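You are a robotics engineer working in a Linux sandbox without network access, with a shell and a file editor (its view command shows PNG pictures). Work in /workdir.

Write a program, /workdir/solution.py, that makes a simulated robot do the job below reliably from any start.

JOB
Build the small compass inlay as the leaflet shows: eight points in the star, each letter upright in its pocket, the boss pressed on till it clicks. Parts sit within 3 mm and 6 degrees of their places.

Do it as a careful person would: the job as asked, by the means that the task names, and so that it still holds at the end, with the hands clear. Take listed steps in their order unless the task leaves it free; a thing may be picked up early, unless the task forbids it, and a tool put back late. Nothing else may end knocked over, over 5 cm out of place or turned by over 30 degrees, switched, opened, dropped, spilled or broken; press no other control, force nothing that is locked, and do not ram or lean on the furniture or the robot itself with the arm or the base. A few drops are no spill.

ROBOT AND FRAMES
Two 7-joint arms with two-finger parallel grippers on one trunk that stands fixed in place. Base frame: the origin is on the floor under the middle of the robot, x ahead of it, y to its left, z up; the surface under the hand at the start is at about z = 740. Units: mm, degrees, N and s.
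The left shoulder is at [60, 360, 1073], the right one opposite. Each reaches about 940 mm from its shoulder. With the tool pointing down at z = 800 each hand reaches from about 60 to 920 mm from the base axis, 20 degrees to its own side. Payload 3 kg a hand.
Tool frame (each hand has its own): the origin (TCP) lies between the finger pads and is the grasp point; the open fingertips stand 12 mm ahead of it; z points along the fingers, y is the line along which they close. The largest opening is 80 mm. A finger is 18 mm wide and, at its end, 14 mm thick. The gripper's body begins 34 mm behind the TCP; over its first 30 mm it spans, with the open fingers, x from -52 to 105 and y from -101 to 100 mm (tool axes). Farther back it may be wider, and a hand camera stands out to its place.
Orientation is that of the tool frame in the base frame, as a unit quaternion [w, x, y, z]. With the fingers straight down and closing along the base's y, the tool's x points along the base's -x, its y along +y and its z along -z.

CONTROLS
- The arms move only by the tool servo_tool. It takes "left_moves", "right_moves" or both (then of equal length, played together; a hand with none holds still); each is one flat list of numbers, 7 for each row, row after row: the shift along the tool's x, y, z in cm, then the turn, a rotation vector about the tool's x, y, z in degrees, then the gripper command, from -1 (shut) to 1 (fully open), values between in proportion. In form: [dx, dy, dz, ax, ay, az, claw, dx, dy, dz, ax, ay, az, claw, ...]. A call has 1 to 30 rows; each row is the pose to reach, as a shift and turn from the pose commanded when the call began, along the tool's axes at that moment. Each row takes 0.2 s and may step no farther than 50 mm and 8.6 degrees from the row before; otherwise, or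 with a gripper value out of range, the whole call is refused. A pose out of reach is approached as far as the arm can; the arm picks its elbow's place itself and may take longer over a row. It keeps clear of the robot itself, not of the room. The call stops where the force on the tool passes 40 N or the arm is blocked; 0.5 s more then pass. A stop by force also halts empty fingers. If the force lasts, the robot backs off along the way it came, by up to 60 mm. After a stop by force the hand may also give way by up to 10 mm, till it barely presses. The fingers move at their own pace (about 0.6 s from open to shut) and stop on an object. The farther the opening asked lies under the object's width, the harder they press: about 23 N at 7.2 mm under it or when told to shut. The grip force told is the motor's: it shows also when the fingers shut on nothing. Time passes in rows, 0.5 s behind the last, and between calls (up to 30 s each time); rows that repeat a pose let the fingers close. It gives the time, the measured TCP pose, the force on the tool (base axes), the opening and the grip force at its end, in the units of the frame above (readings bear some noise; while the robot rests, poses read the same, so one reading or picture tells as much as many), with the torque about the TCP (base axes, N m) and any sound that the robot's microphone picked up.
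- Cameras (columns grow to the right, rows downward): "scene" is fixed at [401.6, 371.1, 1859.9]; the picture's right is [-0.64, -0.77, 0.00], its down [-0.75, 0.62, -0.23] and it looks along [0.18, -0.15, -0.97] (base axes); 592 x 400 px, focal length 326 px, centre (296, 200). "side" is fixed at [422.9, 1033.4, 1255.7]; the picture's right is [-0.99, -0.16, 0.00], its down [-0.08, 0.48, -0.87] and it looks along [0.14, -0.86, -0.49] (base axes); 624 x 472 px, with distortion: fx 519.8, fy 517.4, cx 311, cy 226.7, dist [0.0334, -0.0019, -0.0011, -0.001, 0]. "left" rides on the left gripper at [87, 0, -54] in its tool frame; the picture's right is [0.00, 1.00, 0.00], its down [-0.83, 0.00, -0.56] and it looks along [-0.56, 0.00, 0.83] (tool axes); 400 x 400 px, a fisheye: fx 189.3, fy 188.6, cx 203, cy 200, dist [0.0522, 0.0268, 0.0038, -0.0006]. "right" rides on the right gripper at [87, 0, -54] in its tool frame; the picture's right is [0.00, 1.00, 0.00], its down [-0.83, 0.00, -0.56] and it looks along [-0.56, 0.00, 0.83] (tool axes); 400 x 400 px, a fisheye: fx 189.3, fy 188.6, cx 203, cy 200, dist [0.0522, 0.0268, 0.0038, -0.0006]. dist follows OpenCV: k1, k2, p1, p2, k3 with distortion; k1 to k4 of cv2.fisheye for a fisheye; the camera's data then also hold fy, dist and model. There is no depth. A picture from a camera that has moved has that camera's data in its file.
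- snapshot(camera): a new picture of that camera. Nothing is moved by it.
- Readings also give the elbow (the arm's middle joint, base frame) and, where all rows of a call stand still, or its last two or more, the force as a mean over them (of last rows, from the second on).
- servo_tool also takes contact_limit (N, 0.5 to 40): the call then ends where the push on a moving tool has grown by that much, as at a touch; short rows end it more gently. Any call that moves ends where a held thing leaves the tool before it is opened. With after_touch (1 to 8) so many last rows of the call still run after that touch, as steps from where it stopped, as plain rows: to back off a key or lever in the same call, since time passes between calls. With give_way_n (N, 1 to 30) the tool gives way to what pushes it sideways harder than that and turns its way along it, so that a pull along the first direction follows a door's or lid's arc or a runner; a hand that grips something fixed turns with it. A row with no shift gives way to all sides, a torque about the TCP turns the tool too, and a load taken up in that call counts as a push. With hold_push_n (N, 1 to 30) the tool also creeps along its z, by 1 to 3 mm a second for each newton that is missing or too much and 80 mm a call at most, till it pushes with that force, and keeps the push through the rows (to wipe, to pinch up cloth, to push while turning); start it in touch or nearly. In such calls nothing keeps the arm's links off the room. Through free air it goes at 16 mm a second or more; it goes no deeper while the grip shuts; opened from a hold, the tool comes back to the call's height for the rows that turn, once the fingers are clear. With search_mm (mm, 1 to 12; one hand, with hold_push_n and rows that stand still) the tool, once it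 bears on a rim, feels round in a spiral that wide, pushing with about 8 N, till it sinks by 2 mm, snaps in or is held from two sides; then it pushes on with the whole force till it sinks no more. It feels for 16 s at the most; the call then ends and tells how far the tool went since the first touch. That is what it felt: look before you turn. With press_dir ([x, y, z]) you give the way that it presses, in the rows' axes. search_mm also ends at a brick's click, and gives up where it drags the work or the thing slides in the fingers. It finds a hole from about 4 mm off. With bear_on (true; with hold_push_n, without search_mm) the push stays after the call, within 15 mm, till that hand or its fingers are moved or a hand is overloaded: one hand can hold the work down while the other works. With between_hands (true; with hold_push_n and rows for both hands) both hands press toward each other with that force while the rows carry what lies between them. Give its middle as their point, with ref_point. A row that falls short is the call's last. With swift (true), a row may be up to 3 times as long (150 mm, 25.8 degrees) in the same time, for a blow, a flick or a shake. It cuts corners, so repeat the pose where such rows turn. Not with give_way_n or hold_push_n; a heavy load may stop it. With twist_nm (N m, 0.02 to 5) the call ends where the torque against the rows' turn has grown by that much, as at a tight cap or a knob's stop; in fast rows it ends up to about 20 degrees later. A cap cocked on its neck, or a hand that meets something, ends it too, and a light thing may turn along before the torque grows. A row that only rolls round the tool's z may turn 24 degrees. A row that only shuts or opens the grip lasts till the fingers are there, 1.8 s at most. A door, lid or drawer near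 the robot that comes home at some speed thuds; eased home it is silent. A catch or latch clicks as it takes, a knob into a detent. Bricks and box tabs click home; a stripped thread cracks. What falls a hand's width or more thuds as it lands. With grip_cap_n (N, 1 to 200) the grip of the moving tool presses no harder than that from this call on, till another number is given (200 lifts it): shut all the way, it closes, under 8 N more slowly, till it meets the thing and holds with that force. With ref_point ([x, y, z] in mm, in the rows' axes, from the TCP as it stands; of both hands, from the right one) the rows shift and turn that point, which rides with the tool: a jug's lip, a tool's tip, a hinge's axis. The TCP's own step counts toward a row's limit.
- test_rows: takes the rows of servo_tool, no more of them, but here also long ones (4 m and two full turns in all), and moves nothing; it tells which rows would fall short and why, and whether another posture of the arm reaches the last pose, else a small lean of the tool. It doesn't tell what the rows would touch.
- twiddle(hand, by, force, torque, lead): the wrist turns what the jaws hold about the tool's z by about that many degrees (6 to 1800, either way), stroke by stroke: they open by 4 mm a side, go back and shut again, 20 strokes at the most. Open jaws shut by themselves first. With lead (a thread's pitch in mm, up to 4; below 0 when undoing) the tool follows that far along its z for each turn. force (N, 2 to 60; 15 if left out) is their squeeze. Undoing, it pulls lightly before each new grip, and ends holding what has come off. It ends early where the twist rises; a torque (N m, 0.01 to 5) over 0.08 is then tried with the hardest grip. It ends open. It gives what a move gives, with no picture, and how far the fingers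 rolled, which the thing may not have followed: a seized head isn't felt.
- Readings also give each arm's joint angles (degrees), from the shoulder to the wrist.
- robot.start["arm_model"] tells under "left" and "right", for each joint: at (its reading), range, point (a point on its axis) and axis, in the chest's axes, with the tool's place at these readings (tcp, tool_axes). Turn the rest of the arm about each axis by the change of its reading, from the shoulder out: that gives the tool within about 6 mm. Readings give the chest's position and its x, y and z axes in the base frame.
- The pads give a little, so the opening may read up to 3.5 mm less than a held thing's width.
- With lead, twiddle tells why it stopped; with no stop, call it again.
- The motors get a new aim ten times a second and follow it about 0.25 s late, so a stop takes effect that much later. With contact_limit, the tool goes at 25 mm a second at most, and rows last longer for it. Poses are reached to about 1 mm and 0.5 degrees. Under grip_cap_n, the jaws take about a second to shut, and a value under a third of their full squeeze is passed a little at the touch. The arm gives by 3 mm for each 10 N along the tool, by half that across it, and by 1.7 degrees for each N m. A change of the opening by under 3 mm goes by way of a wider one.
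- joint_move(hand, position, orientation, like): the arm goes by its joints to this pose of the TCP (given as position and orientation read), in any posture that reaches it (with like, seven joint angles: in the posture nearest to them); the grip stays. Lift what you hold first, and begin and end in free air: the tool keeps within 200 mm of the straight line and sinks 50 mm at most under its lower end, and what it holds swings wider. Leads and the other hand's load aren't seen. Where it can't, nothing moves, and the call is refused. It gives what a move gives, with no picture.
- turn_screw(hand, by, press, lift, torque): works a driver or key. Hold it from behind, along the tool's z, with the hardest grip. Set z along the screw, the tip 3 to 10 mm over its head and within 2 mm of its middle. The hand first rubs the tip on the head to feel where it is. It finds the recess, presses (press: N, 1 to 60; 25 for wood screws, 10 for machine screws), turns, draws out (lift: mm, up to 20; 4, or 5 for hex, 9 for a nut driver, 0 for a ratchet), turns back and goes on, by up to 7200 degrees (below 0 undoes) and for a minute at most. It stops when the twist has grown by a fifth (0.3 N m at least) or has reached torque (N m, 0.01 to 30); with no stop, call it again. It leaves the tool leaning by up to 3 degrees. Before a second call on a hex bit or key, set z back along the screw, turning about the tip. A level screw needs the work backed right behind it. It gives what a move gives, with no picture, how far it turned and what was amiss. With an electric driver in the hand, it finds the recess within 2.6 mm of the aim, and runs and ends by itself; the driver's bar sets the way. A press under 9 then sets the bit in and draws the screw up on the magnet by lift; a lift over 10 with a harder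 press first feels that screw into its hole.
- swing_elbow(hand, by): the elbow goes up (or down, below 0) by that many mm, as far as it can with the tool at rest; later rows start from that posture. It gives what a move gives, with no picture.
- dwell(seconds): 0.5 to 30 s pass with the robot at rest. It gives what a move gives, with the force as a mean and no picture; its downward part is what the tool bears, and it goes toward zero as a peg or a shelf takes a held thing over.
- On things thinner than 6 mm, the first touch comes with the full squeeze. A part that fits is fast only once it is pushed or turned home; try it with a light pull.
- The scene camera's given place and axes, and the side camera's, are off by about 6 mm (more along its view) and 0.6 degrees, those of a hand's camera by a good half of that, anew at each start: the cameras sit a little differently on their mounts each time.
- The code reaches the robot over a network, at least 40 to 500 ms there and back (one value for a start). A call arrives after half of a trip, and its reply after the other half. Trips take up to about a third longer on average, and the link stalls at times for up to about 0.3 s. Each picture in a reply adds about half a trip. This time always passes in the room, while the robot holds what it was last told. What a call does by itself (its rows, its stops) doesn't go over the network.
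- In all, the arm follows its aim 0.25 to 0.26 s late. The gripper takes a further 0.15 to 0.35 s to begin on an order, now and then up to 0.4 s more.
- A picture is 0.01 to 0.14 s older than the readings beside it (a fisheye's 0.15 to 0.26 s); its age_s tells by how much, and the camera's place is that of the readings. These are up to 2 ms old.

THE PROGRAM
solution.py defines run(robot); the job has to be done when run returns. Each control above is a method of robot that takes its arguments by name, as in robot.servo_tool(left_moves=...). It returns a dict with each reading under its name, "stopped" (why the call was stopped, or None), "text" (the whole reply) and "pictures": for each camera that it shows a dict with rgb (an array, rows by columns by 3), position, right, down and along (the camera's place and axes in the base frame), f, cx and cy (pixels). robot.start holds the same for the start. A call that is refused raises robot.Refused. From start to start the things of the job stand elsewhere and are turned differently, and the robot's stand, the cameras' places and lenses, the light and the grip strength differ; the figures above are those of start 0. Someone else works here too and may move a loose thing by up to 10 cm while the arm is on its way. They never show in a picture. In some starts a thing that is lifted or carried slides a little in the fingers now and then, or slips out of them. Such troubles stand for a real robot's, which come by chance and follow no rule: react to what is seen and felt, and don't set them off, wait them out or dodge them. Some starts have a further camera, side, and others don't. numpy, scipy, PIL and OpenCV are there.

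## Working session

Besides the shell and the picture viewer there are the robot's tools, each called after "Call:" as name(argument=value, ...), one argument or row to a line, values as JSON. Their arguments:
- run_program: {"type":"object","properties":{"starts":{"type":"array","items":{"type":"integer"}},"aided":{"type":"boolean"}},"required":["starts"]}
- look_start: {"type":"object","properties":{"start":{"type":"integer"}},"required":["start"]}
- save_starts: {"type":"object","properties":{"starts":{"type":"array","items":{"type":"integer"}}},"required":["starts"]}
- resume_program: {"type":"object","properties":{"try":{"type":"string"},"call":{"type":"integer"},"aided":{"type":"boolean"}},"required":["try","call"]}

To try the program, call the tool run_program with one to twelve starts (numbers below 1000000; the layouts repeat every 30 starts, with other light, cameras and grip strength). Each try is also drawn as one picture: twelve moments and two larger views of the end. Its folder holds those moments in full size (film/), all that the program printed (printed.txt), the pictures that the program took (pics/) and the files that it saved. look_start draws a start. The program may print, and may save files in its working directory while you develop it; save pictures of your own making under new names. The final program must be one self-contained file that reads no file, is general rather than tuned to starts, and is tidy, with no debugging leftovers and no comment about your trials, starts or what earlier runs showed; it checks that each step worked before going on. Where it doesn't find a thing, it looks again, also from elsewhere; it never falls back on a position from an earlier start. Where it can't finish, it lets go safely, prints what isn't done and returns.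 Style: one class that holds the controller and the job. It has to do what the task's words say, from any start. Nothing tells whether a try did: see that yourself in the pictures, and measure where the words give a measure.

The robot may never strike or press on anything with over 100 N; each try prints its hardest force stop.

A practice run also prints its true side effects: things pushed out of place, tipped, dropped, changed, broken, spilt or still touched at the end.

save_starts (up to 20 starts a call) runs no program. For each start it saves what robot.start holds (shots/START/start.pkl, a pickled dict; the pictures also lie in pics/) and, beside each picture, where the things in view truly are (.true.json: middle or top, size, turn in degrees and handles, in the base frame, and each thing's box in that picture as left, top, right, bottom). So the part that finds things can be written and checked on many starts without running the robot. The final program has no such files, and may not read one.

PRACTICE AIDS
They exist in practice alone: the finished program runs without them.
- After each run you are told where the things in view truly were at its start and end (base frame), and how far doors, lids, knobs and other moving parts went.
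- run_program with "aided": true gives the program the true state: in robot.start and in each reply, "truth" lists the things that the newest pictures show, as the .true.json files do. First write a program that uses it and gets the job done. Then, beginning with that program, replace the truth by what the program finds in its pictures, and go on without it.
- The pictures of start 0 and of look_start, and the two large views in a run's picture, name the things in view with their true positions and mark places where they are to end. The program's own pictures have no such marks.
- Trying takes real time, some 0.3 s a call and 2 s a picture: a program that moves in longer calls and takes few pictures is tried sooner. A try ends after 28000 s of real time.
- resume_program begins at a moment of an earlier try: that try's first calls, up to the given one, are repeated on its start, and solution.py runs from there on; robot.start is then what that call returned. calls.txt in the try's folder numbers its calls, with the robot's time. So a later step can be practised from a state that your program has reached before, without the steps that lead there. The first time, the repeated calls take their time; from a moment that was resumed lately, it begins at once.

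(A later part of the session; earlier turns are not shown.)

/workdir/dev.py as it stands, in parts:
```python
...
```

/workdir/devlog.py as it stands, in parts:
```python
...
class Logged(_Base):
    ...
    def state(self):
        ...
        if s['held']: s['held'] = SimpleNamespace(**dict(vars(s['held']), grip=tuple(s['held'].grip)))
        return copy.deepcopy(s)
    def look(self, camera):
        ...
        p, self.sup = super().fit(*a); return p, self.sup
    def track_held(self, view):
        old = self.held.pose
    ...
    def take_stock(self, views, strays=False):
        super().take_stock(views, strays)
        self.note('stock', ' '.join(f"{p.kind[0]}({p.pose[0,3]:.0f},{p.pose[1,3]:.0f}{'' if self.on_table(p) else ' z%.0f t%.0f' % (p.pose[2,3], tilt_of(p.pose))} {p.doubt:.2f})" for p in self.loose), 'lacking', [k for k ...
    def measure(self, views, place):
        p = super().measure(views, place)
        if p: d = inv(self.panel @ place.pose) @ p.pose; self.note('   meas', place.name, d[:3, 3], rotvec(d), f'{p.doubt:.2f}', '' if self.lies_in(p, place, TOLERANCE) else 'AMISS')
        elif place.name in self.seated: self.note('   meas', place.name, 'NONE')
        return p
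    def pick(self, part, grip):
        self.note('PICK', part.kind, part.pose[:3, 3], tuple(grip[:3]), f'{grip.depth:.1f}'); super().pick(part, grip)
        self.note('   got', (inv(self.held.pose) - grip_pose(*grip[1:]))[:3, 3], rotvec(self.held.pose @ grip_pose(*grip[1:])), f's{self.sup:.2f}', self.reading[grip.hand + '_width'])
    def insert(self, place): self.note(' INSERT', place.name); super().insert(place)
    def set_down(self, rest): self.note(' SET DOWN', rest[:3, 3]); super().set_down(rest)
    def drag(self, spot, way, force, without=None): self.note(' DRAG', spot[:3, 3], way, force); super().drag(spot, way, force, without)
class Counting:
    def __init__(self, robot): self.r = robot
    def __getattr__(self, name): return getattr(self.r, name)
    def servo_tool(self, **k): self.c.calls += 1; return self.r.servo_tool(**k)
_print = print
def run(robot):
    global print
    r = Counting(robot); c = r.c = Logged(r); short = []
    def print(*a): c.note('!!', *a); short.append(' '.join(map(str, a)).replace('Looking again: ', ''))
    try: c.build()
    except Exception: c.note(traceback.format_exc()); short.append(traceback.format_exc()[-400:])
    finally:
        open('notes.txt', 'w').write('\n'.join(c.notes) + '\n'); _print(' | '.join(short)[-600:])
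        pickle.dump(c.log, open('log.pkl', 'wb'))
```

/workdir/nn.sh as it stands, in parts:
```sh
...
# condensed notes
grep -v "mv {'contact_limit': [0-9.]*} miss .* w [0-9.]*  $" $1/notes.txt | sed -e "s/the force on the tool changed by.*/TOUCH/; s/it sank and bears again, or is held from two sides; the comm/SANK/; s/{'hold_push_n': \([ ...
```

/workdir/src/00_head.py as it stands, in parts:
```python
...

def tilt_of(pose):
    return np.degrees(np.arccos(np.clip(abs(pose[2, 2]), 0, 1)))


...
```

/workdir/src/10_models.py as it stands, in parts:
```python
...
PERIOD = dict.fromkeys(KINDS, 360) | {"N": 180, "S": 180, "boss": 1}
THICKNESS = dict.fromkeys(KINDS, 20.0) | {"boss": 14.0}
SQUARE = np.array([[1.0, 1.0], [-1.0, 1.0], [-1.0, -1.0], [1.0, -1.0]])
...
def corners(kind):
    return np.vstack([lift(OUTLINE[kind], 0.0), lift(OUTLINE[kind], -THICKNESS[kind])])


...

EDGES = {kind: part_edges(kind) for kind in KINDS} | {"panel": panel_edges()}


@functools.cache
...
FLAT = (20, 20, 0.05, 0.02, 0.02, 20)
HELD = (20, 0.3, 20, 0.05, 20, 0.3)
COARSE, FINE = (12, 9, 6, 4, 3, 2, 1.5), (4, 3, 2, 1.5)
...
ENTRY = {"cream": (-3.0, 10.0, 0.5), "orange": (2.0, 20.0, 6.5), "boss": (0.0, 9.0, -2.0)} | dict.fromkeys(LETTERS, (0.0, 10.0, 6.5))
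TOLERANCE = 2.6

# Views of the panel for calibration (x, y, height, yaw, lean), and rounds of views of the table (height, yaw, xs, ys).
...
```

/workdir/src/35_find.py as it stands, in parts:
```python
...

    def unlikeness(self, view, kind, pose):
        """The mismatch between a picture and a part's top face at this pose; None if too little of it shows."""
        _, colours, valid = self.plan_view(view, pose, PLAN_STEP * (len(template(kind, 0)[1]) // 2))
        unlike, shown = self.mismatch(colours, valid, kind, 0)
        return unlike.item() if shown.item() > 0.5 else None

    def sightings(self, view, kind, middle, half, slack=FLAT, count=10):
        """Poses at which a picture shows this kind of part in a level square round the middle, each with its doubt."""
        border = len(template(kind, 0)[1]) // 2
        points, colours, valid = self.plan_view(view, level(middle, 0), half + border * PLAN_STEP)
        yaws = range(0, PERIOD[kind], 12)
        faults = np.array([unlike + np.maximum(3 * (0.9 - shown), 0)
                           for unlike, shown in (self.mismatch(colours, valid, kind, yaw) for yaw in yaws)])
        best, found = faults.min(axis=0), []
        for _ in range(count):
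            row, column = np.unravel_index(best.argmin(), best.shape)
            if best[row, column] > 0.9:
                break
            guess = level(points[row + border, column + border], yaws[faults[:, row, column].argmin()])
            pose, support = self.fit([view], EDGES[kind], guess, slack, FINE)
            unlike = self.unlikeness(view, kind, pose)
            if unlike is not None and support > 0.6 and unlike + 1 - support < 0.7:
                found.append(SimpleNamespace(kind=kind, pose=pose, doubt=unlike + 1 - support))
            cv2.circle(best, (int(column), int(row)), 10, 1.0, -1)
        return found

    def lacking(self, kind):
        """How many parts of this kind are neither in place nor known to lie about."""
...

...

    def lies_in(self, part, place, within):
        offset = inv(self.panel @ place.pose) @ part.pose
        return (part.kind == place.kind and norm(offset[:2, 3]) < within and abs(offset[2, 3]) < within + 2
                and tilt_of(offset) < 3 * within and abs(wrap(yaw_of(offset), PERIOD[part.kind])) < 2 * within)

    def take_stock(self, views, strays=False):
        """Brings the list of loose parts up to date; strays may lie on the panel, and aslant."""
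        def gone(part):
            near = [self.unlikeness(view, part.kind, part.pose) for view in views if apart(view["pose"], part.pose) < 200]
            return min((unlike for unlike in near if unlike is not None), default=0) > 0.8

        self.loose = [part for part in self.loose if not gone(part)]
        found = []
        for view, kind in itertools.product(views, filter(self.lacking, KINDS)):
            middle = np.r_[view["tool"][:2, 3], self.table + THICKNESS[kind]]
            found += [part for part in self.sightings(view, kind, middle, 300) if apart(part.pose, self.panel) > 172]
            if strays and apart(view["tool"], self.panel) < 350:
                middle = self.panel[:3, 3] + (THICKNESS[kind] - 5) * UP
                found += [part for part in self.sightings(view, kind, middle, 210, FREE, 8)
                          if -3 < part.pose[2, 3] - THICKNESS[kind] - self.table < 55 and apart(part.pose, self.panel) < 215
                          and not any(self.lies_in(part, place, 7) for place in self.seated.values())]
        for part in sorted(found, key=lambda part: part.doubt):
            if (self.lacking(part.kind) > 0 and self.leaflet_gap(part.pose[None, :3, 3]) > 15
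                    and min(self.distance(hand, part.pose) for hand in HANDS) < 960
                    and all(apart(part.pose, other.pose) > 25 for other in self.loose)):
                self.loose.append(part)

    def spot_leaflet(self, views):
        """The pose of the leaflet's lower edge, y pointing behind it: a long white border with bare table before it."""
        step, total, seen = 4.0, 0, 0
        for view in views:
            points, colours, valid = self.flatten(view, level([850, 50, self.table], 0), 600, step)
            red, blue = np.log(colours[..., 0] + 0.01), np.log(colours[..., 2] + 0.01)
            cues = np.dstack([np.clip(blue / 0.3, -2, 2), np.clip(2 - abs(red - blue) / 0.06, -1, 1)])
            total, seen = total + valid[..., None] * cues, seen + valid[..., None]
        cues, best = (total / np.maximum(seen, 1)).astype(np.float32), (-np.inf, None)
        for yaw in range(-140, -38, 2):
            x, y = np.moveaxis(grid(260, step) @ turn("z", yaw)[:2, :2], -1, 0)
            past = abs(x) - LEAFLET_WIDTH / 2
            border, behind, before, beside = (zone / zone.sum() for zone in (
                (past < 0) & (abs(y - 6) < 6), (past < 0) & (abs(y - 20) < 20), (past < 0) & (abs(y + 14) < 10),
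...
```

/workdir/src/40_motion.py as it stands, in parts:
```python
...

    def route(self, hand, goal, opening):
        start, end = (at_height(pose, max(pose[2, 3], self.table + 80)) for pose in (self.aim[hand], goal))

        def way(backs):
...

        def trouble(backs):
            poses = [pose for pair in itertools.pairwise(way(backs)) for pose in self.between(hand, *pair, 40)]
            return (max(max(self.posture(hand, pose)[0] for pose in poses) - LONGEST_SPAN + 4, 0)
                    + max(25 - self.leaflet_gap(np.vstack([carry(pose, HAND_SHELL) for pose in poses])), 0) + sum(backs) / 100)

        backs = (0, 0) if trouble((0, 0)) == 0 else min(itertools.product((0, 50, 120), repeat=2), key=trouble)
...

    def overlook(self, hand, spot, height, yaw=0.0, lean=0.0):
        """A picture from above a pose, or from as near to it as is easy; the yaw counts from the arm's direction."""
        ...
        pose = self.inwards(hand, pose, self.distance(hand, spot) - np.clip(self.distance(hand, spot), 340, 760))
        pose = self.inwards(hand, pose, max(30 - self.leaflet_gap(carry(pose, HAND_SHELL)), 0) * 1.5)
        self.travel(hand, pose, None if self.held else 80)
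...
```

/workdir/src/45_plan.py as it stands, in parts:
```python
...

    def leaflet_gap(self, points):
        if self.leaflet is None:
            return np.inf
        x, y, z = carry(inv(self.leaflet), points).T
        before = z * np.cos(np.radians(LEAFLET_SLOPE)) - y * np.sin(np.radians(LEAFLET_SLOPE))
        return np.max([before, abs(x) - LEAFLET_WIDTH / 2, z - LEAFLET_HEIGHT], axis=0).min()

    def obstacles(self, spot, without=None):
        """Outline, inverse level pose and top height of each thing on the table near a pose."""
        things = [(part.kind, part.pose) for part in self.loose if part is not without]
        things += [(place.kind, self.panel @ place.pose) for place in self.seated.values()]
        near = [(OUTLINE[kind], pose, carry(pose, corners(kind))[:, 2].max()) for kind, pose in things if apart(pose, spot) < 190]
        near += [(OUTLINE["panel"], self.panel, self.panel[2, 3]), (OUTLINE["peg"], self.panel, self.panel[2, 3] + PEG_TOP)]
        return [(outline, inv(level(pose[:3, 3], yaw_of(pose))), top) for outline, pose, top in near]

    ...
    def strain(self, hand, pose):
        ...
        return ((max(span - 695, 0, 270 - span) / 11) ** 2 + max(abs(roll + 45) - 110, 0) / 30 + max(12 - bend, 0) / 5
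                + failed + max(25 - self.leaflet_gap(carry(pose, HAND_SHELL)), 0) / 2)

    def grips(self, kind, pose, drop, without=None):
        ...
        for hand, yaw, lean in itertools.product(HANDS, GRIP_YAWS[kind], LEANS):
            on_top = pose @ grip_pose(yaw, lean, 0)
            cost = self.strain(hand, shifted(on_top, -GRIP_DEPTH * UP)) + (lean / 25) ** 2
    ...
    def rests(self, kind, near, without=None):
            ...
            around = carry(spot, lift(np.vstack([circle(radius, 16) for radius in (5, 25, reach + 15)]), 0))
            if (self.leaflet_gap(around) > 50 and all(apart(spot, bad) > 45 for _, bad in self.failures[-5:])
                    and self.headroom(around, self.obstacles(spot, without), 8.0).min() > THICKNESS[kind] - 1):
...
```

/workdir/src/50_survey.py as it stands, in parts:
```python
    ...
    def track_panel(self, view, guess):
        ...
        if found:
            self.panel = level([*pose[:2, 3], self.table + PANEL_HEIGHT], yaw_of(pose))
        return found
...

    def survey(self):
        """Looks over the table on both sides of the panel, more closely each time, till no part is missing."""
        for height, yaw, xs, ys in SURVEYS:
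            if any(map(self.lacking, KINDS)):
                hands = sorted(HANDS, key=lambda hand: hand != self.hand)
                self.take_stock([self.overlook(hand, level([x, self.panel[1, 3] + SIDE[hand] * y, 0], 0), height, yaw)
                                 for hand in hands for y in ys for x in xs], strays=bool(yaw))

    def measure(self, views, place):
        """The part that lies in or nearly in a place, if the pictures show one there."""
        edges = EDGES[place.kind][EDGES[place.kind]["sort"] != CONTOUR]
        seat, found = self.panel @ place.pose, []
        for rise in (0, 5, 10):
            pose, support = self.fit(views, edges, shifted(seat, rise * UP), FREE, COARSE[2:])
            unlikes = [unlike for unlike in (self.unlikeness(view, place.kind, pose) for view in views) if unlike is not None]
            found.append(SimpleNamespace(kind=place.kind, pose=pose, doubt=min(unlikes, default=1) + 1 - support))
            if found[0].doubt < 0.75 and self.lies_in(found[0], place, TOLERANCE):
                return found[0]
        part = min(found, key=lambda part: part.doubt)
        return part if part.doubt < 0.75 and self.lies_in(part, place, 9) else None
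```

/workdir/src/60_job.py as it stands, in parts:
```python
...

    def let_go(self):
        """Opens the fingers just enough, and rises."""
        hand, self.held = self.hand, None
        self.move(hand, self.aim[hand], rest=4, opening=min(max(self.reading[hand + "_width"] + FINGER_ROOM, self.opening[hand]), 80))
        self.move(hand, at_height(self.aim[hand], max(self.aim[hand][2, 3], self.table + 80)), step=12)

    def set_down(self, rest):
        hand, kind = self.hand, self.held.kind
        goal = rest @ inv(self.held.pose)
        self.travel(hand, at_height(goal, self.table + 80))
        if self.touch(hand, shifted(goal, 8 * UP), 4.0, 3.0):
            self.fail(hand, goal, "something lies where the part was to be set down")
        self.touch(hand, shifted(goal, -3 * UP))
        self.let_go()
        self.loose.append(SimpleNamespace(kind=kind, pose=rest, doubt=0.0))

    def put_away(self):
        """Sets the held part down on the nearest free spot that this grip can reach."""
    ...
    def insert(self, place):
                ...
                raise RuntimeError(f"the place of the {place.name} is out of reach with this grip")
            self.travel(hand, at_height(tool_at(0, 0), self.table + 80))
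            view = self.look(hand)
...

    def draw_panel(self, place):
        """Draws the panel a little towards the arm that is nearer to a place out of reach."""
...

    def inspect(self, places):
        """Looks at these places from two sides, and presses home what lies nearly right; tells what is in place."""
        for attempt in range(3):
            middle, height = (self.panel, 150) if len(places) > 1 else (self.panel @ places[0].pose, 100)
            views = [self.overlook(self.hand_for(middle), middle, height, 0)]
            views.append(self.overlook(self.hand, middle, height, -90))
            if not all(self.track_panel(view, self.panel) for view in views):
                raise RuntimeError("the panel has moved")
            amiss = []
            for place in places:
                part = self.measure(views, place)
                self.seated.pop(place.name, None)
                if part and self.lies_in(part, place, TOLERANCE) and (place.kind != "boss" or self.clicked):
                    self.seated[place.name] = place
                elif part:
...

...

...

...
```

```bash
cd /workdir && python - <<'EOF'
def sub(f,a,b):
    s=open(f).read(); assert a in s,(f,a); open(f,'w').write(s.replace(a,b))
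def block(f,start,end,new):
    s=open(f).read(); i=s.index(start); j=s.index(end,i) if end else len(s); open(f,'w').write(s[:i]+new+s[j:])
sub('src/00_head.py','''def tilt_of(pose):''','''def levelled(pose):
    return level(pose[:3, 3], yaw_of(pose))


def tilt_of(pose):''')
m='src/10_models.py'
sub(m,'HELD = (20, 0.3','LEVEL = (20, 20, 20, 0.05, 0.05, 20)\nHELD = (20, 0.3')
sub(m,'TOLERANCE = 2.6\n','TOLERANCE, SNUG = 3.0, 2.3\n')
sub(m,'''THICKNESS = dict.fromkeys(KINDS, 20.0) | {"boss": 14.0}''','''THICKNESS, DOME = dict.fromkeys(KINDS, 20.0) | {"boss": 14.0}, 6.0''')
sub(m,'''    return np.vstack([lift(OUTLINE[kind], 0.0), lift(OUTLINE[kind], -THICKNESS[kind])])''','''    return np.vstack([lift(OUTLINE[kind], 0.0), lift(OUTLINE[kind], -THICKNESS[kind]), DOME * UP * (kind == "boss")])''')
sub(m,'''EDGES = {kind: part_edges(kind) for kind in KINDS} | {"panel": panel_edges()}
''','''EDGES = {kind: part_edges(kind) for kind in KINDS} | {"panel": panel_edges()}
TOP_EDGES = {kind: EDGES[kind][EDGES[kind]["sort"] != CONTOUR] for kind in KINDS}
''')
f='src/35_find.py'
block(f,'    def unlikeness(','    def lacking(','''    def unlikeness(self, view, kind, pose):
        """The mismatch between a picture and a part's top face at this pose; None if too little of it shows."""
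        _, colours, valid = self.plan_view(view, pose, PLAN_STEP * (len(template(kind, 0)[1]) // 2))
        unlike, shown = self.mismatch(colours, valid, kind, 0)
        return unlike.item() if shown.item() > 0.5 else None

    def sighting(self, views, kind, guess, slack, reaches=FINE, edges=EDGES):
        """The part that fits best near a guess, with the doubt that it is there."""
        pose, support = self.fit(views, edges[kind], guess, slack, reaches)
        unlike = min((value for view in views if (value := self.unlikeness(view, kind, pose)) is not None), default=2)
        return SimpleNamespace(kind=kind, pose=pose, doubt=unlike + 1 - support + (support < 0.55), views=views)

    def sightings(self, view, kind, z, allowed, slack):
        """Parts of this kind that a picture shows with their top at about this height, on the allowed spots."""
        border = len(template(kind, 0)[1]) // 2
        points, colours, valid = self.plan_view(view, level([*view["tool"][:2, 3], z], 0), 300 + border * PLAN_STEP)
        points, yaws = points[border:-border, border:-border], range(0, PERIOD[kind], 12)
        faults = np.array([unlike + np.maximum(3 * (0.9 - shown), 0)
                           for unlike, shown in (self.mismatch(colours, valid, kind, yaw) for yaw in yaws)])
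        best, found = np.where(allowed(points), faults.min(axis=0), 1), []
        while len(found) < 10 and best.min() < 0.9:
            spot = np.unravel_index(best.argmin(), best.shape)
            found.append(self.sighting([view], kind, level(points[spot], yaws[faults.argmin(axis=0)[spot]]), slack))
            best[norm(points - points[spot], axis=-1) < 16] = 1
        return [part for part in found if part.doubt < 0.7 and allowed(part.pose[:3, 3])]

''')
block(f,'    def lies_in(','    def spot_leaflet(','''    def lies_in(self, part, place, within):
        offset = inv(self.panel @ place.pose) @ part.pose
        return (part.kind == place.kind and norm(offset[:2, 3]) < within and abs(offset[2, 3]) < within + 0.5
                and abs(wrap(yaw_of(offset), PERIOD[part.kind])) < 1.6 * within)

    def unclaimed(self, points):
        """Whether a part not yet known could lie at these points."""
        near = [norm(points[..., :2] - shoulder[:2], axis=-1) < 950 for shoulder in self.shoulder.values()]
        clear = [norm(points - part.pose[:3, 3], axis=-1) > 16 + 9 * self.on_table(part) for part in self.loose]
        return np.all([np.any(near, axis=0), self.leaflet_gap(points) > 15, *clear], axis=0)

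    def adopt(self, found):
        for part in sorted(found, key=lambda part: part.doubt):
            if self.lacking(part.kind) > 0 and self.unclaimed(part.pose[:3, 3]):
                self.loose.append(part)

    def take_stock(self, views):
        """Brings the list of parts that lie flat on the table up to date."""
        def gone(part):
            near = [self.unlikeness(view, part.kind, part.pose) for view in views if apart(view["pose"], part.pose) < 200]
            return min((unlike for unlike in near if unlike is not None), default=0) > 0.9

        def allowed(points):
            return self.unclaimed(points) & (outside(OUTLINE["panel"], carry(inv(self.panel), points)) > 10)

        self.loose = [part for part in self.loose if not gone(part)]
        self.adopt([part for view, kind in itertools.product(views, filter(self.lacking, KINDS))
                    for part in self.sightings(view, kind, self.table + THICKNESS[kind], allowed, FLAT)])

    def find_strays(self, views):
        """Adds parts that lie on the panel or aslant, where pictures from different sides agree on them."""
        found = []
        for view, kind, rise in itertools.product(views, filter(self.lacking, KINDS), (10, 27)):
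            others = [self.without(other, [carry(self.panel @ place.pose, lift(OUTLINE[kind], 0)) for place in ()]) for other in views]
            for seen in self.sightings(view, kind, self.table + THICKNESS[kind] + rise, self.unclaimed, FREE):
                near = sorted(views, key=lambda other: apart(other["pose"], seen.pose))[:3]
                part = self.sighting(near, kind, seen.pose, FREE, COARSE[2:])
                if (part.doubt < 0.8 and -3 < part.pose[2, 3] - THICKNESS[kind] - self.table < 50 and tilt_of(part.pose) < 45
                        and not any(self.lies_in(part, place, 6 if place.name in self.seated else SNUG) for place in PLACES)):
                    found.append(part)
        self.adopt(found)

''')
sub(f,'''            others = [self.without(other, [carry(self.panel @ place.pose, lift(OUTLINE[kind], 0)) for place in ()]) for other in views]
''','')
p='src/45_plan.py'
block(p,'    def leaflet_gap(','    def obstacles(','''    def leaflet_gap(self, points):
        """How far each point is from the leaflet and the space behind it."""
        x, y, z = np.moveaxis(carry(inv(self.leaflet), points), -1, 0)
        before = z * np.cos(np.radians(LEAFLET_SLOPE)) - y * np.sin(np.radians(LEAFLET_SLOPE))
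        return np.max([before, abs(x) - LEAFLET_WIDTH / 2, z - LEAFLET_HEIGHT], axis=0)

    def crowding(self, *poses):
        """By how much the hand comes too near the leaflet at these tool poses."""
        if self.leaflet is None:
            return 0.0
        return max(25 - min(self.leaflet_gap(carry(pose, HAND_SHELL)).min() for pose in poses), 0)

''')
sub(p,'inv(level(pose[:3, 3], yaw_of(pose)))','inv(levelled(pose))')
sub(p,'max(25 - self.leaflet_gap(carry(pose, HAND_SHELL)), 0) / 2','self.crowding(pose) / 2')
sub(p,'on_top = pose @ grip_pose','on_top = levelled(pose) @ grip_pose')
sub(p,'self.leaflet_gap(around) > 50','self.leaflet_gap(around).min() > 50')
mo='src/40_motion.py'
sub(mo,'''            return (max(max(self.posture(hand, pose)[0] for pose in poses) - LONGEST_SPAN + 4, 0)
                    + max(25 - self.leaflet_gap(np.vstack([carry(pose, HAND_SHELL) for pose in poses])), 0) + sum(backs) / 100)
''','''            span = max(self.posture(hand, pose)[0] for pose in poses)
            return max(span - LONGEST_SPAN + 4, 0) + self.crowding(*poses) + sum(backs) / 100
''')
sub(mo,'max(30 - self.leaflet_gap(carry(pose, HAND_SHELL)), 0) * 1.5','1.7 * self.crowding(pose)')
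sub(mo,'''        start, end = (at_height(pose, max(pose[2, 3], self.table + 80)) for pose in (self.aim[hand], goal))
''','''        start, end = self.raised(self.aim[hand]), self.raised(goal)
''')
sub(mo,'''    def route(''','''    def raised(self, pose):
        """The pose at a height at which the fingers and what they hold pass over everything."""
        return at_height(pose, max(pose[2, 3], self.table + 80 + 25 * bool(self.held and self.held.askew)))

    def route(''')
s='src/50_survey.py'
sub(s,'level([*pose[:2, 3], self.table + PANEL_HEIGHT], yaw_of(pose))','at_height(levelled(pose), self.table + PANEL_HEIGHT)')
block(s,'    def survey(',None,'''    def survey(self):
        """Looks over the table on both sides of the panel, more closely each time, till no part is missing."""
        for height, yaw, xs, ys in SURVEYS:
            if any(map(self.lacking, KINDS)):
                views = [self.overlook(hand, level([x, self.panel[1, 3] + SIDE[hand] * y, 0], 0), height, yaw)
                         for hand in sorted(HANDS, key=lambda hand: hand != self.hand) for y in ys for x in xs]
                self.take_stock(views)
                if yaw:
                    self.find_strays(views)

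    def measure(self, views, place):
        """The part that lies in or nearly in a place, if the pictures show one there."""
        found = []
        for rise, slack in itertools.product((0, 5, 10), (LEVEL, FREE)):
            part = self.sighting(views, place.kind, shifted(self.panel @ place.pose, rise * UP), slack, COARSE[2:], TOP_EDGES)
            if part.doubt < 0.9 and slack == LEVEL and self.lies_in(part, place, 4) and abs(part.pose[2, 3] - (self.panel @ place.pose)[2, 3]) < 2.5:
                return part
            found.append(part)
        part = min(found, key=lambda part: part.doubt)
        return part if part.doubt < 0.9 and self.lies_in(part, place, 12) else None
''')
j='src/60_job.py'
block(j,'    def pick(','    def track_held(','''    def pick(self, part, grip):
        hand, kind, relative, askew = grip.hand, part.kind, grip_pose(*grip[1:]), not self.on_table(part)
        self.travel(hand, shifted(levelled(part.pose) @ relative @ frame(-20 * UP), 30 * UP), GRIP_WIDTH[kind] + 2 * FINGER_ROOM)
        self.forget(part)
        part = self.sighting([self.look(hand)] + part.views * askew, kind, part.pose, FREE if askew else FLAT, COARSE[1:])
        if part.doubt > 0.9:
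            raise RuntimeError(f"the {kind} part is not where it was seen")
        goal = levelled(part.pose) @ relative
        self.approach(hand, shifted(goal, (grip.depth + 3 + 10 * askew) * UP))
        if not self.touch(hand, goal, 4.0, 2.0):
            self.settle(hand, goal)
        elif (self.pose(hand) - goal)[2, 3] > askew * (grip.depth - 4):
            self.fail(hand, goal, f"a finger met something beside the {kind} part")
        self.move(hand, self.aim[hand], rest=5, opening=0)
        if not -2.5 < self.reading[hand + "_width"] - GRIP_WIDTH[kind] < 2.5 + 8 * askew:
            self.fail(hand, goal, f"the fingers missed the {kind} part")
        in_hand = inv(self.pose(hand)) @ part.pose
        in_hand[1, 3] = 0
        if not askew:
            view = self.look(hand)
            pose, support = self.fit([view], EDGES[kind], view["tool"] @ in_hand, FLAT, COARSE[2:])
            if support < 0.5:
                self.fail(hand, goal, f"the {kind} part does not sit in the fingers as meant")
            in_hand = inv(view["tool"]) @ pose
        self.held = SimpleNamespace(kind=kind, pose=in_hand, grip=grip, askew=askew)

''')
block(j,'    def let_go(','    def put_away(','''    def let_go(self):
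        """Opens the fingers just enough, and rises."""
        hand, self.held = self.hand, None
        opening = np.clip(self.reading[hand + "_width"] + FINGER_ROOM, self.opening[hand], 80)
        self.move(hand, self.aim[hand], rest=4, opening=opening)
        self.move(hand, self.raised(self.aim[hand]), step=12)

    def set_down(self, rest):
        kind, goal = self.held.kind, rest @ grip_pose(*self.held.grip[1:])
        self.travel(self.hand, self.raised(goal))
        self.touch(self.hand, shifted(goal, -6 * UP), 3.0, 2.0)
        self.let_go()
        self.loose.append(SimpleNamespace(kind=kind, pose=rest, views=[]))

''')
sub(j,'''            self.travel(hand, at_height(tool_at(0, 0), self.table + 80))''','''            self.travel(hand, self.raised(tool_at(0, 0)))''')
block(j,'    def draw_near(','    def draw_panel(','''    def draw_clear(self, part):
        """Draws a part that is hard to grip to a freer spot within easy reach."""
        obstacles = self.obstacles(part.pose, part)

        def merit(way):
            lane = part.pose[:3, 3] + np.linspace(0.3, 1, 4)[:, None] * way
            gaps = np.min([outside(outline, carry(inverse, lane)) for outline, inverse, _ in obstacles] + [self.leaflet_gap(lane)], axis=0)
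            distance = min(self.distance(hand, shifted(part.pose, way)) for hand in HANDS)
            return np.minimum(gaps, 60).mean() - max(distance - 770, 420 - distance, 0) / 2 - norm(way) / 20

        self.drag(part.pose, max(lift(np.vstack([circle(50, 16), circle(100, 16)]), 0), key=merit), 4, part)
        self.forget(part)
        self.take_stock([self.overlook(self.hand, self.aim[self.hand], 130)])
        if any(apart(part.pose, other.pose) < 10 for other in self.loose):
            self.fail(self.hand, part.pose, f"the {part.kind} part did not follow the finger")

''')
block(j,'    def inspect(','    def open_step(','''    def inspect(self, places):
        """Looks at these places from two sides and presses home what lies nearly right; returns the pictures."""
        for attempt, yaws in enumerate(((0, -90), (-130, -40), (30, -60))):
            middle, height = (self.panel, 150) if len(places) > 1 else (self.panel @ places[0].pose, 100)
            hand = self.hand_for(middle)
            views = [self.overlook(hand, middle, height, yaw) for yaw in yaws]
            if not all(self.track_panel(view, self.panel) for view in views):
                raise RuntimeError("the panel has moved")
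            doubtful = []
            for place, part in [(place, self.measure(views, place)) for place in places]:
                if part and self.lies_in(part, place, SNUG if attempt < 2 else TOLERANCE) and (place.kind != "boss" or self.clicked):
                    self.seated[place.name] = place
                elif attempt < 2 and (self.press_home(part, place) if part else place.name in self.seated):
                    doubtful.append(place)
                else:
                    self.seated.pop(place.name, None)
                    self.adopt([part] if part else [])
            if not doubtful:
                return views
            places = doubtful

    def press_home(self, part, place):
        """Presses on a part and draws it into its place, if it lies nearly enough right for that."""
        offset = inv(self.panel @ place.pose) @ part.pose
        if norm(offset[:2, 3]) > (TOLERANCE if place.kind == "boss" else 8) or abs(wrap(yaw_of(offset), PERIOD[part.kind])) > 6:
            return False
        if place.kind == "boss":
            self.drag(shifted(part.pose, DOME * UP), np.zeros(3), 30)
        else:
            self.drag(part.pose, (self.panel @ place.pose - part.pose)[:3, 3] * (1, 1, 0), 6)
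        return True

    def recover(self):
        """Empties the hand, and finds out afresh where everything near it and on the panel lies."""
        if self.held:
            self.find_panel()
            self.put_away()
        else:
            self.let_go()
        where = self.aim[self.hand]
        views = [self.overlook(self.hand, where, 170)]
        if not self.track_panel(views[0], self.panel):
            self.find_panel()
        self.loose = list(filter(self.on_table, self.loose))
        self.take_stock(views)
        if any(map(self.lacking, KINDS)):
            views.append(self.overlook(self.hand, where, 150, -90))
            self.take_stock(views[1:])
        if any(map(self.lacking, KINDS)) or apart(where, self.panel) < 250:
            self.find_strays(views + self.inspect(PLACES))

    def advance(self, step):
        """Does the next useful thing for a step of the leaflet."""
        places = [place for place in step if place.name not in self.seated]
        kinds = {place.kind for place in places}
        if not any(part.kind in kinds for part in self.loose):
            self.survey()
        strays = [part for part in self.loose if not self.on_table(part)]
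        parts = strays or [part for part in self.loose if part.kind in kinds]
        if not parts:
            raise RuntimeError(f"no {places[0].kind} part is to be seen")
        seats = [] if strays else [seat for place in places for seat in self.seats(place)]
        if seats and not any(cost < 6 for _, ways in seats for cost, _ in ways.values()):
            return self.draw_panel(places[0])
        plan = self.plan_direct(parts, seats)
        if plan[0] > 4:
            plan = min([plan] + [self.plan_relay(part, seats) for part in parts], key=lambda plan: plan[0])
        cost, part, grip, goal = plan
        if cost > 7 and (awkward := [part for part in parts if self.needs_drawing(part, cost)]):
            return self.draw_clear(awkward[0])
        if cost == np.inf:
            raise RuntimeError(f"there is no way to bring the {places[0].name} to its place")
        self.pick(part, grip)
        if not isinstance(goal, Place):
            return self.set_down(goal)
        self.insert(goal)
        self.seated[goal.name] = goal
        self.inspect([goal] if len(places) > 1 else list(self.seated.values()))
        if any(map(self.lacking, kinds)) and goal.name not in self.seated:
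            raise RuntimeError(f"the {goal.name} does not lie in its place")

    def needs_drawing(self, part, cost):
        """Whether a part lies so badly that it is better drawn aside first; a finger has little hold on the boss's dome."""
        taking = self.grips(part.kind, part.pose, -2.5, part)
        hopeless = part.kind == "boss" or any(apart(part.pose, bad) < 1e-6 for _, bad in self.failures)
        return cost == np.inf if hopeless else self.pair(taking, taking)[0] > 5

''')
EOF
python - <<'EOF'
import re
s=open('/workdir/devlog.py').read()
s=s.replace('''    def take_stock(self, views, strays=False):
        super().take_stock(views, strays)
        self.note('stock',''','''    def adopt(self, found):
        before = list(self.loose); super().adopt(found)
        self.note('stock',''').replace('''for p in self.loose), 'lacking\'''','''for p in self.loose if not any(p is q for q in before)), 'lacking\'''')
s=s.replace("place, TOLERANCE) else","place, SNUG) else")
s=s.replace("        return copy.deepcopy(s)","        s['loose'] = [SimpleNamespace(**dict(vars(p), views=[])) for p in s['loose']]\n        return copy.deepcopy(s)")
open('/workdir/devlog.py','w').write(s)
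s=open('/workdir/t17.py').read()
s=s.replace("def draw_near(self,part): self.part=part; super().draw_near(part); self.loose.append(part)","def draw_clear(self,part): self.part=part; super().draw_clear(part); self.loose.append(part)")
s=s.replace("    def overlook(","    def adopt(self,*a): pass\n    def overlook(")
open('/workdir/t17.py','w').write(s)
EOF
sed -i 's/s\/stock .\*lacking\/stock lacking\/; //' nn.sh
(python t17.py $(seq 0 14) > o1.txt 2>&1 &  python t17.py $(seq 15 29) > o2.txt 2>&1; wait); cat o1.txt o2.txt | sed -E 's/, [a-zA-Z] L-?[12]?0 d[0-9]+ [0-9.]+\/[0-9.]+//g' | cut -c1-200
```

```text
0 4 13 S L-10 d12 1.2/0.2, RELAY N L0 d12 0.0/0.0
1 5 13 c L20 d10 0.0/0.0, RELAY N L0 d12 0.0/0.0, N L28 d12 0.0/0.0
2 2 13 o L-10 d6 0.0/0.0
3 14 13 DRAG cream ('left', 180, 34) 4.1, RELAY o L0 d12 0.0/0.0, RELAY N L20 d12 0.7/0.0, b L34 d12 2.0/0.0
4 8 13 c L-10 d10 0.0/1.0, RELAY c L0 d12 0.0/0.0, DRAG orange ('right', 220, 40) 4.4, RELAY o L-10 d12 0.0/0.0
5 4 13 o L-10 d6 0.0/0.0, RELAY o L28 d12 0.3/0.0
6 9 13 c L-10 d10 0.6/0.0, c L28 d10 2.3/0.0, RELAY o L0 d12 0.0/0.0
7 8 13 c L-10 d10 0.0/0.0, DRAG cream ('right', 180, 34) 3.7, RELAY o L0 d12 0.0/0.0, RELAY N L10 d12 0.0/0.0
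8 2 13 N L-10 d12 0.0/0.0, W L28 d11 0.1/0.0
9 3 13 W L20 d10 0.0/0.0, N L28 d12 0.0/0.1
10 10 13 c L10 d10 0.0/0.5, DRAG orange ('left', 180, 20) 1.5, RELAY N L0 d12 0.0/0.0, W L28 d11 0.9/0.0
11 14 13 c L10 d10 0.0/0.0, DRAG cream ('right', 160, 20) 1.1, RELAY c L-10 d12 0.0/0.0, RELAY o L20 d12 0.3/0.0, RELAY W L0 d12 0.0/0.0, N L34 d12 0.1/0.4
12 4 13 E L-10 d12 0.0/0.0, RELAY W L34 d12 0.2/0.0
13 10 13 c L20 d10 1.0/0.4, RELAY o L0 d12 0.0/0.0, RELAY W L0 d12 0.0/0.0, RELAY N L-10 d12 0.0/0.0
14 8 13 c L-10 d10 0.1/0.0, RELAY W L0 d12 0.0/0.0, RELAY N L0 d12 0.0/0.0, b L28 d12 0.0/0.0
15 11 13 c L20 d10 0.3/0.0, RELAY N L0 d12 0.0/0.0, b L28 d12 0.4/0.0
16 8 13 c L-10 d10 0.0/0.0, RELAY c L0 d12 0.0/0.0, DRAG orange ('right', 160, 28) 1.4, RELAY o L0 d12 0.0/0.0, RELAY N L0 d12 0.0/0.0, N L28 d12 0.0/0.0
17 3 13 c L10 d10 0.0/0.0, b L28 d12 0.0/0.0
18 10 13 RELAY c L-10 d12 2.3/0.0, RELAY W L0 d12 0.0/0.0, RELAY N L0 d12 0.0/0.0
19 7 13 DRAG cream ('right', 220, 34) 3.4, DRAG W ('right', 160, 28) 1.8
20 3 13 N L-10 d12 0.0/0.1
21 9 13 c L10 d10 0.0/0.6, DRAG orange ('right', 160, 28) 1.3, DRAG orange ('left', 200, 28) 1.6, N L28 d12 0.0/0.0, RELAY W L0 d12 0.3/0.0
22 6 13 DRAG cream ('left', 180, 28) 2.4, DRAG W ('right', 220, 34) 2.7, W L28 d11 0.5/0.0
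23 3 13 N L-10 d12 0.0/1.2
24 4 13 c L-10 d10 1.9/0.0, c L28 d10 2.7/0.0
25 3 13 N L10 d12 0.0/0.0
26 9 13 c L20 d10 0.0/0.0, RELAY c L28 d12 0.2/0.0, c L28 d10 2.2/0.4, DRAG orange ('left', 200, 28) 1.3
27 3 13 W L20 d10 0.0/0.0, N L28 d12 0.0/0.1
28 14 13 RELAY c L-10 d12 0.1/0.0, RELAY W L0 d12 0.0/0.0, b L28 d12 0.4/0.0
29 3 13 N L-10 d12 0.0/0.2
```

```bash
cd /workdir && ls && wc -l src/*.py && cat build.py && cat devlog.py
```

```text
R.pkl
an.py
ba1.py
base.py
build.py
cal.pkl
dev.py
devlog.py
ex1.py
ex2.py
ex3.py
ex4.py
ex5.py
ex6.py
exbase.py
mont.py
nn.sh
o1.txt
o2.txt
ov.py
pics
rp.py
runs
sheet.py
shots
solution.py
src
src_old
start0
t1.py
t10.py
t11.py
t12.py
t13.py
t14.py
t15.py
t16.py
t17.py
t18.py
t19.py
t2.py
t20.py
t21.py
t22.py
t23.py
t24.py
t25.py
t3.py
t4.py
t5.py
t6.py
t7.py
t8.py
t9.py
truth.py
v
vis.py
   86 src/00_head.py
  205 src/10_models.py
   23 src/20_class.py
  191 src/30_vision.py
  123 src/35_find.py
  139 src/40_motion.py
  103 src/45_plan.py
   85 src/50_survey.py
  259 src/60_job.py
   69 src/motion_dev.py
 1283 total
import sys
from dev import source
open('/workdir/solution.py','w').write(source()+''.join(open(f).read() for f in sys.argv[1:]))


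import pickle, time, copy, traceback
np.set_printoptions(suppress=True, precision=1, linewidth=200)
_Base = CompassInlay
class Logged(_Base):
    log, notes, calls = [], [], 0
    def note(self, *a):
        self.notes.append(f"[{self.calls} {self.reading.get('clock', 0):.0f}s p{len(self.log)}] " + ' '.join(str(x) for x in a))
    def state(self):
        s = {k: v for k, v in self.__dict__.items() if k not in ('robot', 'reading', 'calls')}
        s['seated'] = {k: tuple(v) for k, v in s['seated'].items()}
        if s['held']: s['held'] = SimpleNamespace(**dict(vars(s['held']), grip=tuple(s['held'].grip)))
        s['loose'] = [SimpleNamespace(**dict(vars(p), views=[])) for p in s['loose']]
        return copy.deepcopy(s)
    def look(self, camera):
        r = self.robot.snapshot(camera=camera); p = r['pictures'][camera]; self.calls += 1
        tag = '/'.join(f.name for f in traceback.extract_stack()[:-1] if hasattr(_Base, f.name) and f.name not in ('build', 'advance', 'overlook'))
        self.log.append((tag, camera, p, {k: v for k, v in self.reading.items() if k not in ('pictures', 'text')}, r.get('truth'), self.state(), self.calls))
        return self.prepare(camera, p)
    def move(self, hand, *goals, **o):
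        try: ok = super().move(hand, *goals, **o)
        finally:
            r = self.reading
            if 'hold_push_n' in o or 'contact_limit' in o or r['stopped'] or r.get('heard'):
                self.note('    mv', {k: v for k, v in o.items() if k in ('contact_limit', 'hold_push_n', 'search_mm')}, 'miss', (self.pose(hand) - goals[-1])[:3, 3], 'F', r[hand + '_force'], 'w', r[hand + '_width'], (r['stopped'] or '').split('): ')[-1][:60], r.get('heard') or '')
        if not ok and not r['stopped'] and 'hold_push_n' not in o: self.note('    SHORT', (self.pose(hand) - goals[-1])[:3, 3], rotvec(self.pose(hand) @ inv(goals[-1])), self.posture(hand, goals[-1]), r[hand + '_joint angles'])
        return ok
    def fit_mount(self, hand, views, panel):
        p, m = super().fit_mount(hand, views, panel); D = inv(self.nominal_mount[hand]) @ self.mount[hand]
        self.note('cal', hand, p[:3, 3], f'{yaw_of(p):.2f} misfit {m:.2f}', D[:3, 3], rotvec(D), f'table {self.table:.2f}'); return p, m
    def track_panel(self, view, guess):
        old = self.panel; ok = super().track_panel(view, guess); d = inv(old) @ self.panel
        if not ok or norm(d[:2, 3]) > 1 or abs(yaw_of(d)) > .5: self.note('   panel', ok, d[:2, 3], f'{yaw_of(d):.1f} s{self.sup:.2f}')
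        return ok
    def fit(self, *a):
        p, self.sup = super().fit(*a); return p, self.sup
    def track_held(self, view):
        old = self.held.pose
        try: super().track_held(view)
        finally: self.note('   held', (self.held.pose - old)[:3, 3], rotvec(self.held.pose @ inv(old)), f's{self.sup:.2f}')
    def adopt(self, found):
        before = list(self.loose); super().adopt(found)
        self.note('stock', ' '.join(f"{p.kind[0]}({p.pose[0,3]:.0f},{p.pose[1,3]:.0f}{'' if self.on_table(p) else ' z%.0f t%.0f' % (p.pose[2,3], tilt_of(p.pose))} {p.doubt:.2f})" for p in self.loose if not any(p is q for q in before)), 'lacking', [k for k in KINDS if self.lacking(k)])
    def measure(self, views, place):
        p = super().measure(views, place)
        if p: d = inv(self.panel @ place.pose) @ p.pose; self.note('   meas', place.name, d[:3, 3], rotvec(d), f'{p.doubt:.2f}', '' if self.lies_in(p, place, SNUG) else 'AMISS')
        elif place.name in self.seated: self.note('   meas', place.name, 'NONE')
        return p
    def pick(self, part, grip):
        self.note('PICK', part.kind, part.pose[:3, 3], tuple(grip[:3]), f'{grip.depth:.1f}'); super().pick(part, grip)
        self.note('   got', (inv(self.held.pose) - grip_pose(*grip[1:]))[:3, 3], rotvec(self.held.pose @ grip_pose(*grip[1:])), f's{self.sup:.2f}', self.reading[grip.hand + '_width'])
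    def insert(self, place): self.note(' INSERT', place.name); super().insert(place)
    def set_down(self, rest): self.note(' SET DOWN', rest[:3, 3]); super().set_down(rest)
    def drag(self, spot, way, force, without=None): self.note(' DRAG', spot[:3, 3], way, force); super().drag(spot, way, force, without)
class Counting:
    def __init__(self, robot): self.r = robot
    def __getattr__(self, name): return getattr(self.r, name)
    def servo_tool(self, **k): self.c.calls += 1; return self.r.servo_tool(**k)
_print = print
def run(robot):
    global print
    r = Counting(robot); c = r.c = Logged(r); short = []
    def print(*a): c.note('!!', *a); short.append(' '.join(map(str, a)).replace('Looking again: ', ''))
    try: c.build()
    except Exception: c.note(traceback.format_exc()); short.append(traceback.format_exc()[-400:])
    finally:
        open('notes.txt', 'w').write('\n'.join(c.notes) + '\n'); _print(' | '.join(short)[-600:])
        pickle.dump(c.log, open('log.pkl', 'wb'))
```

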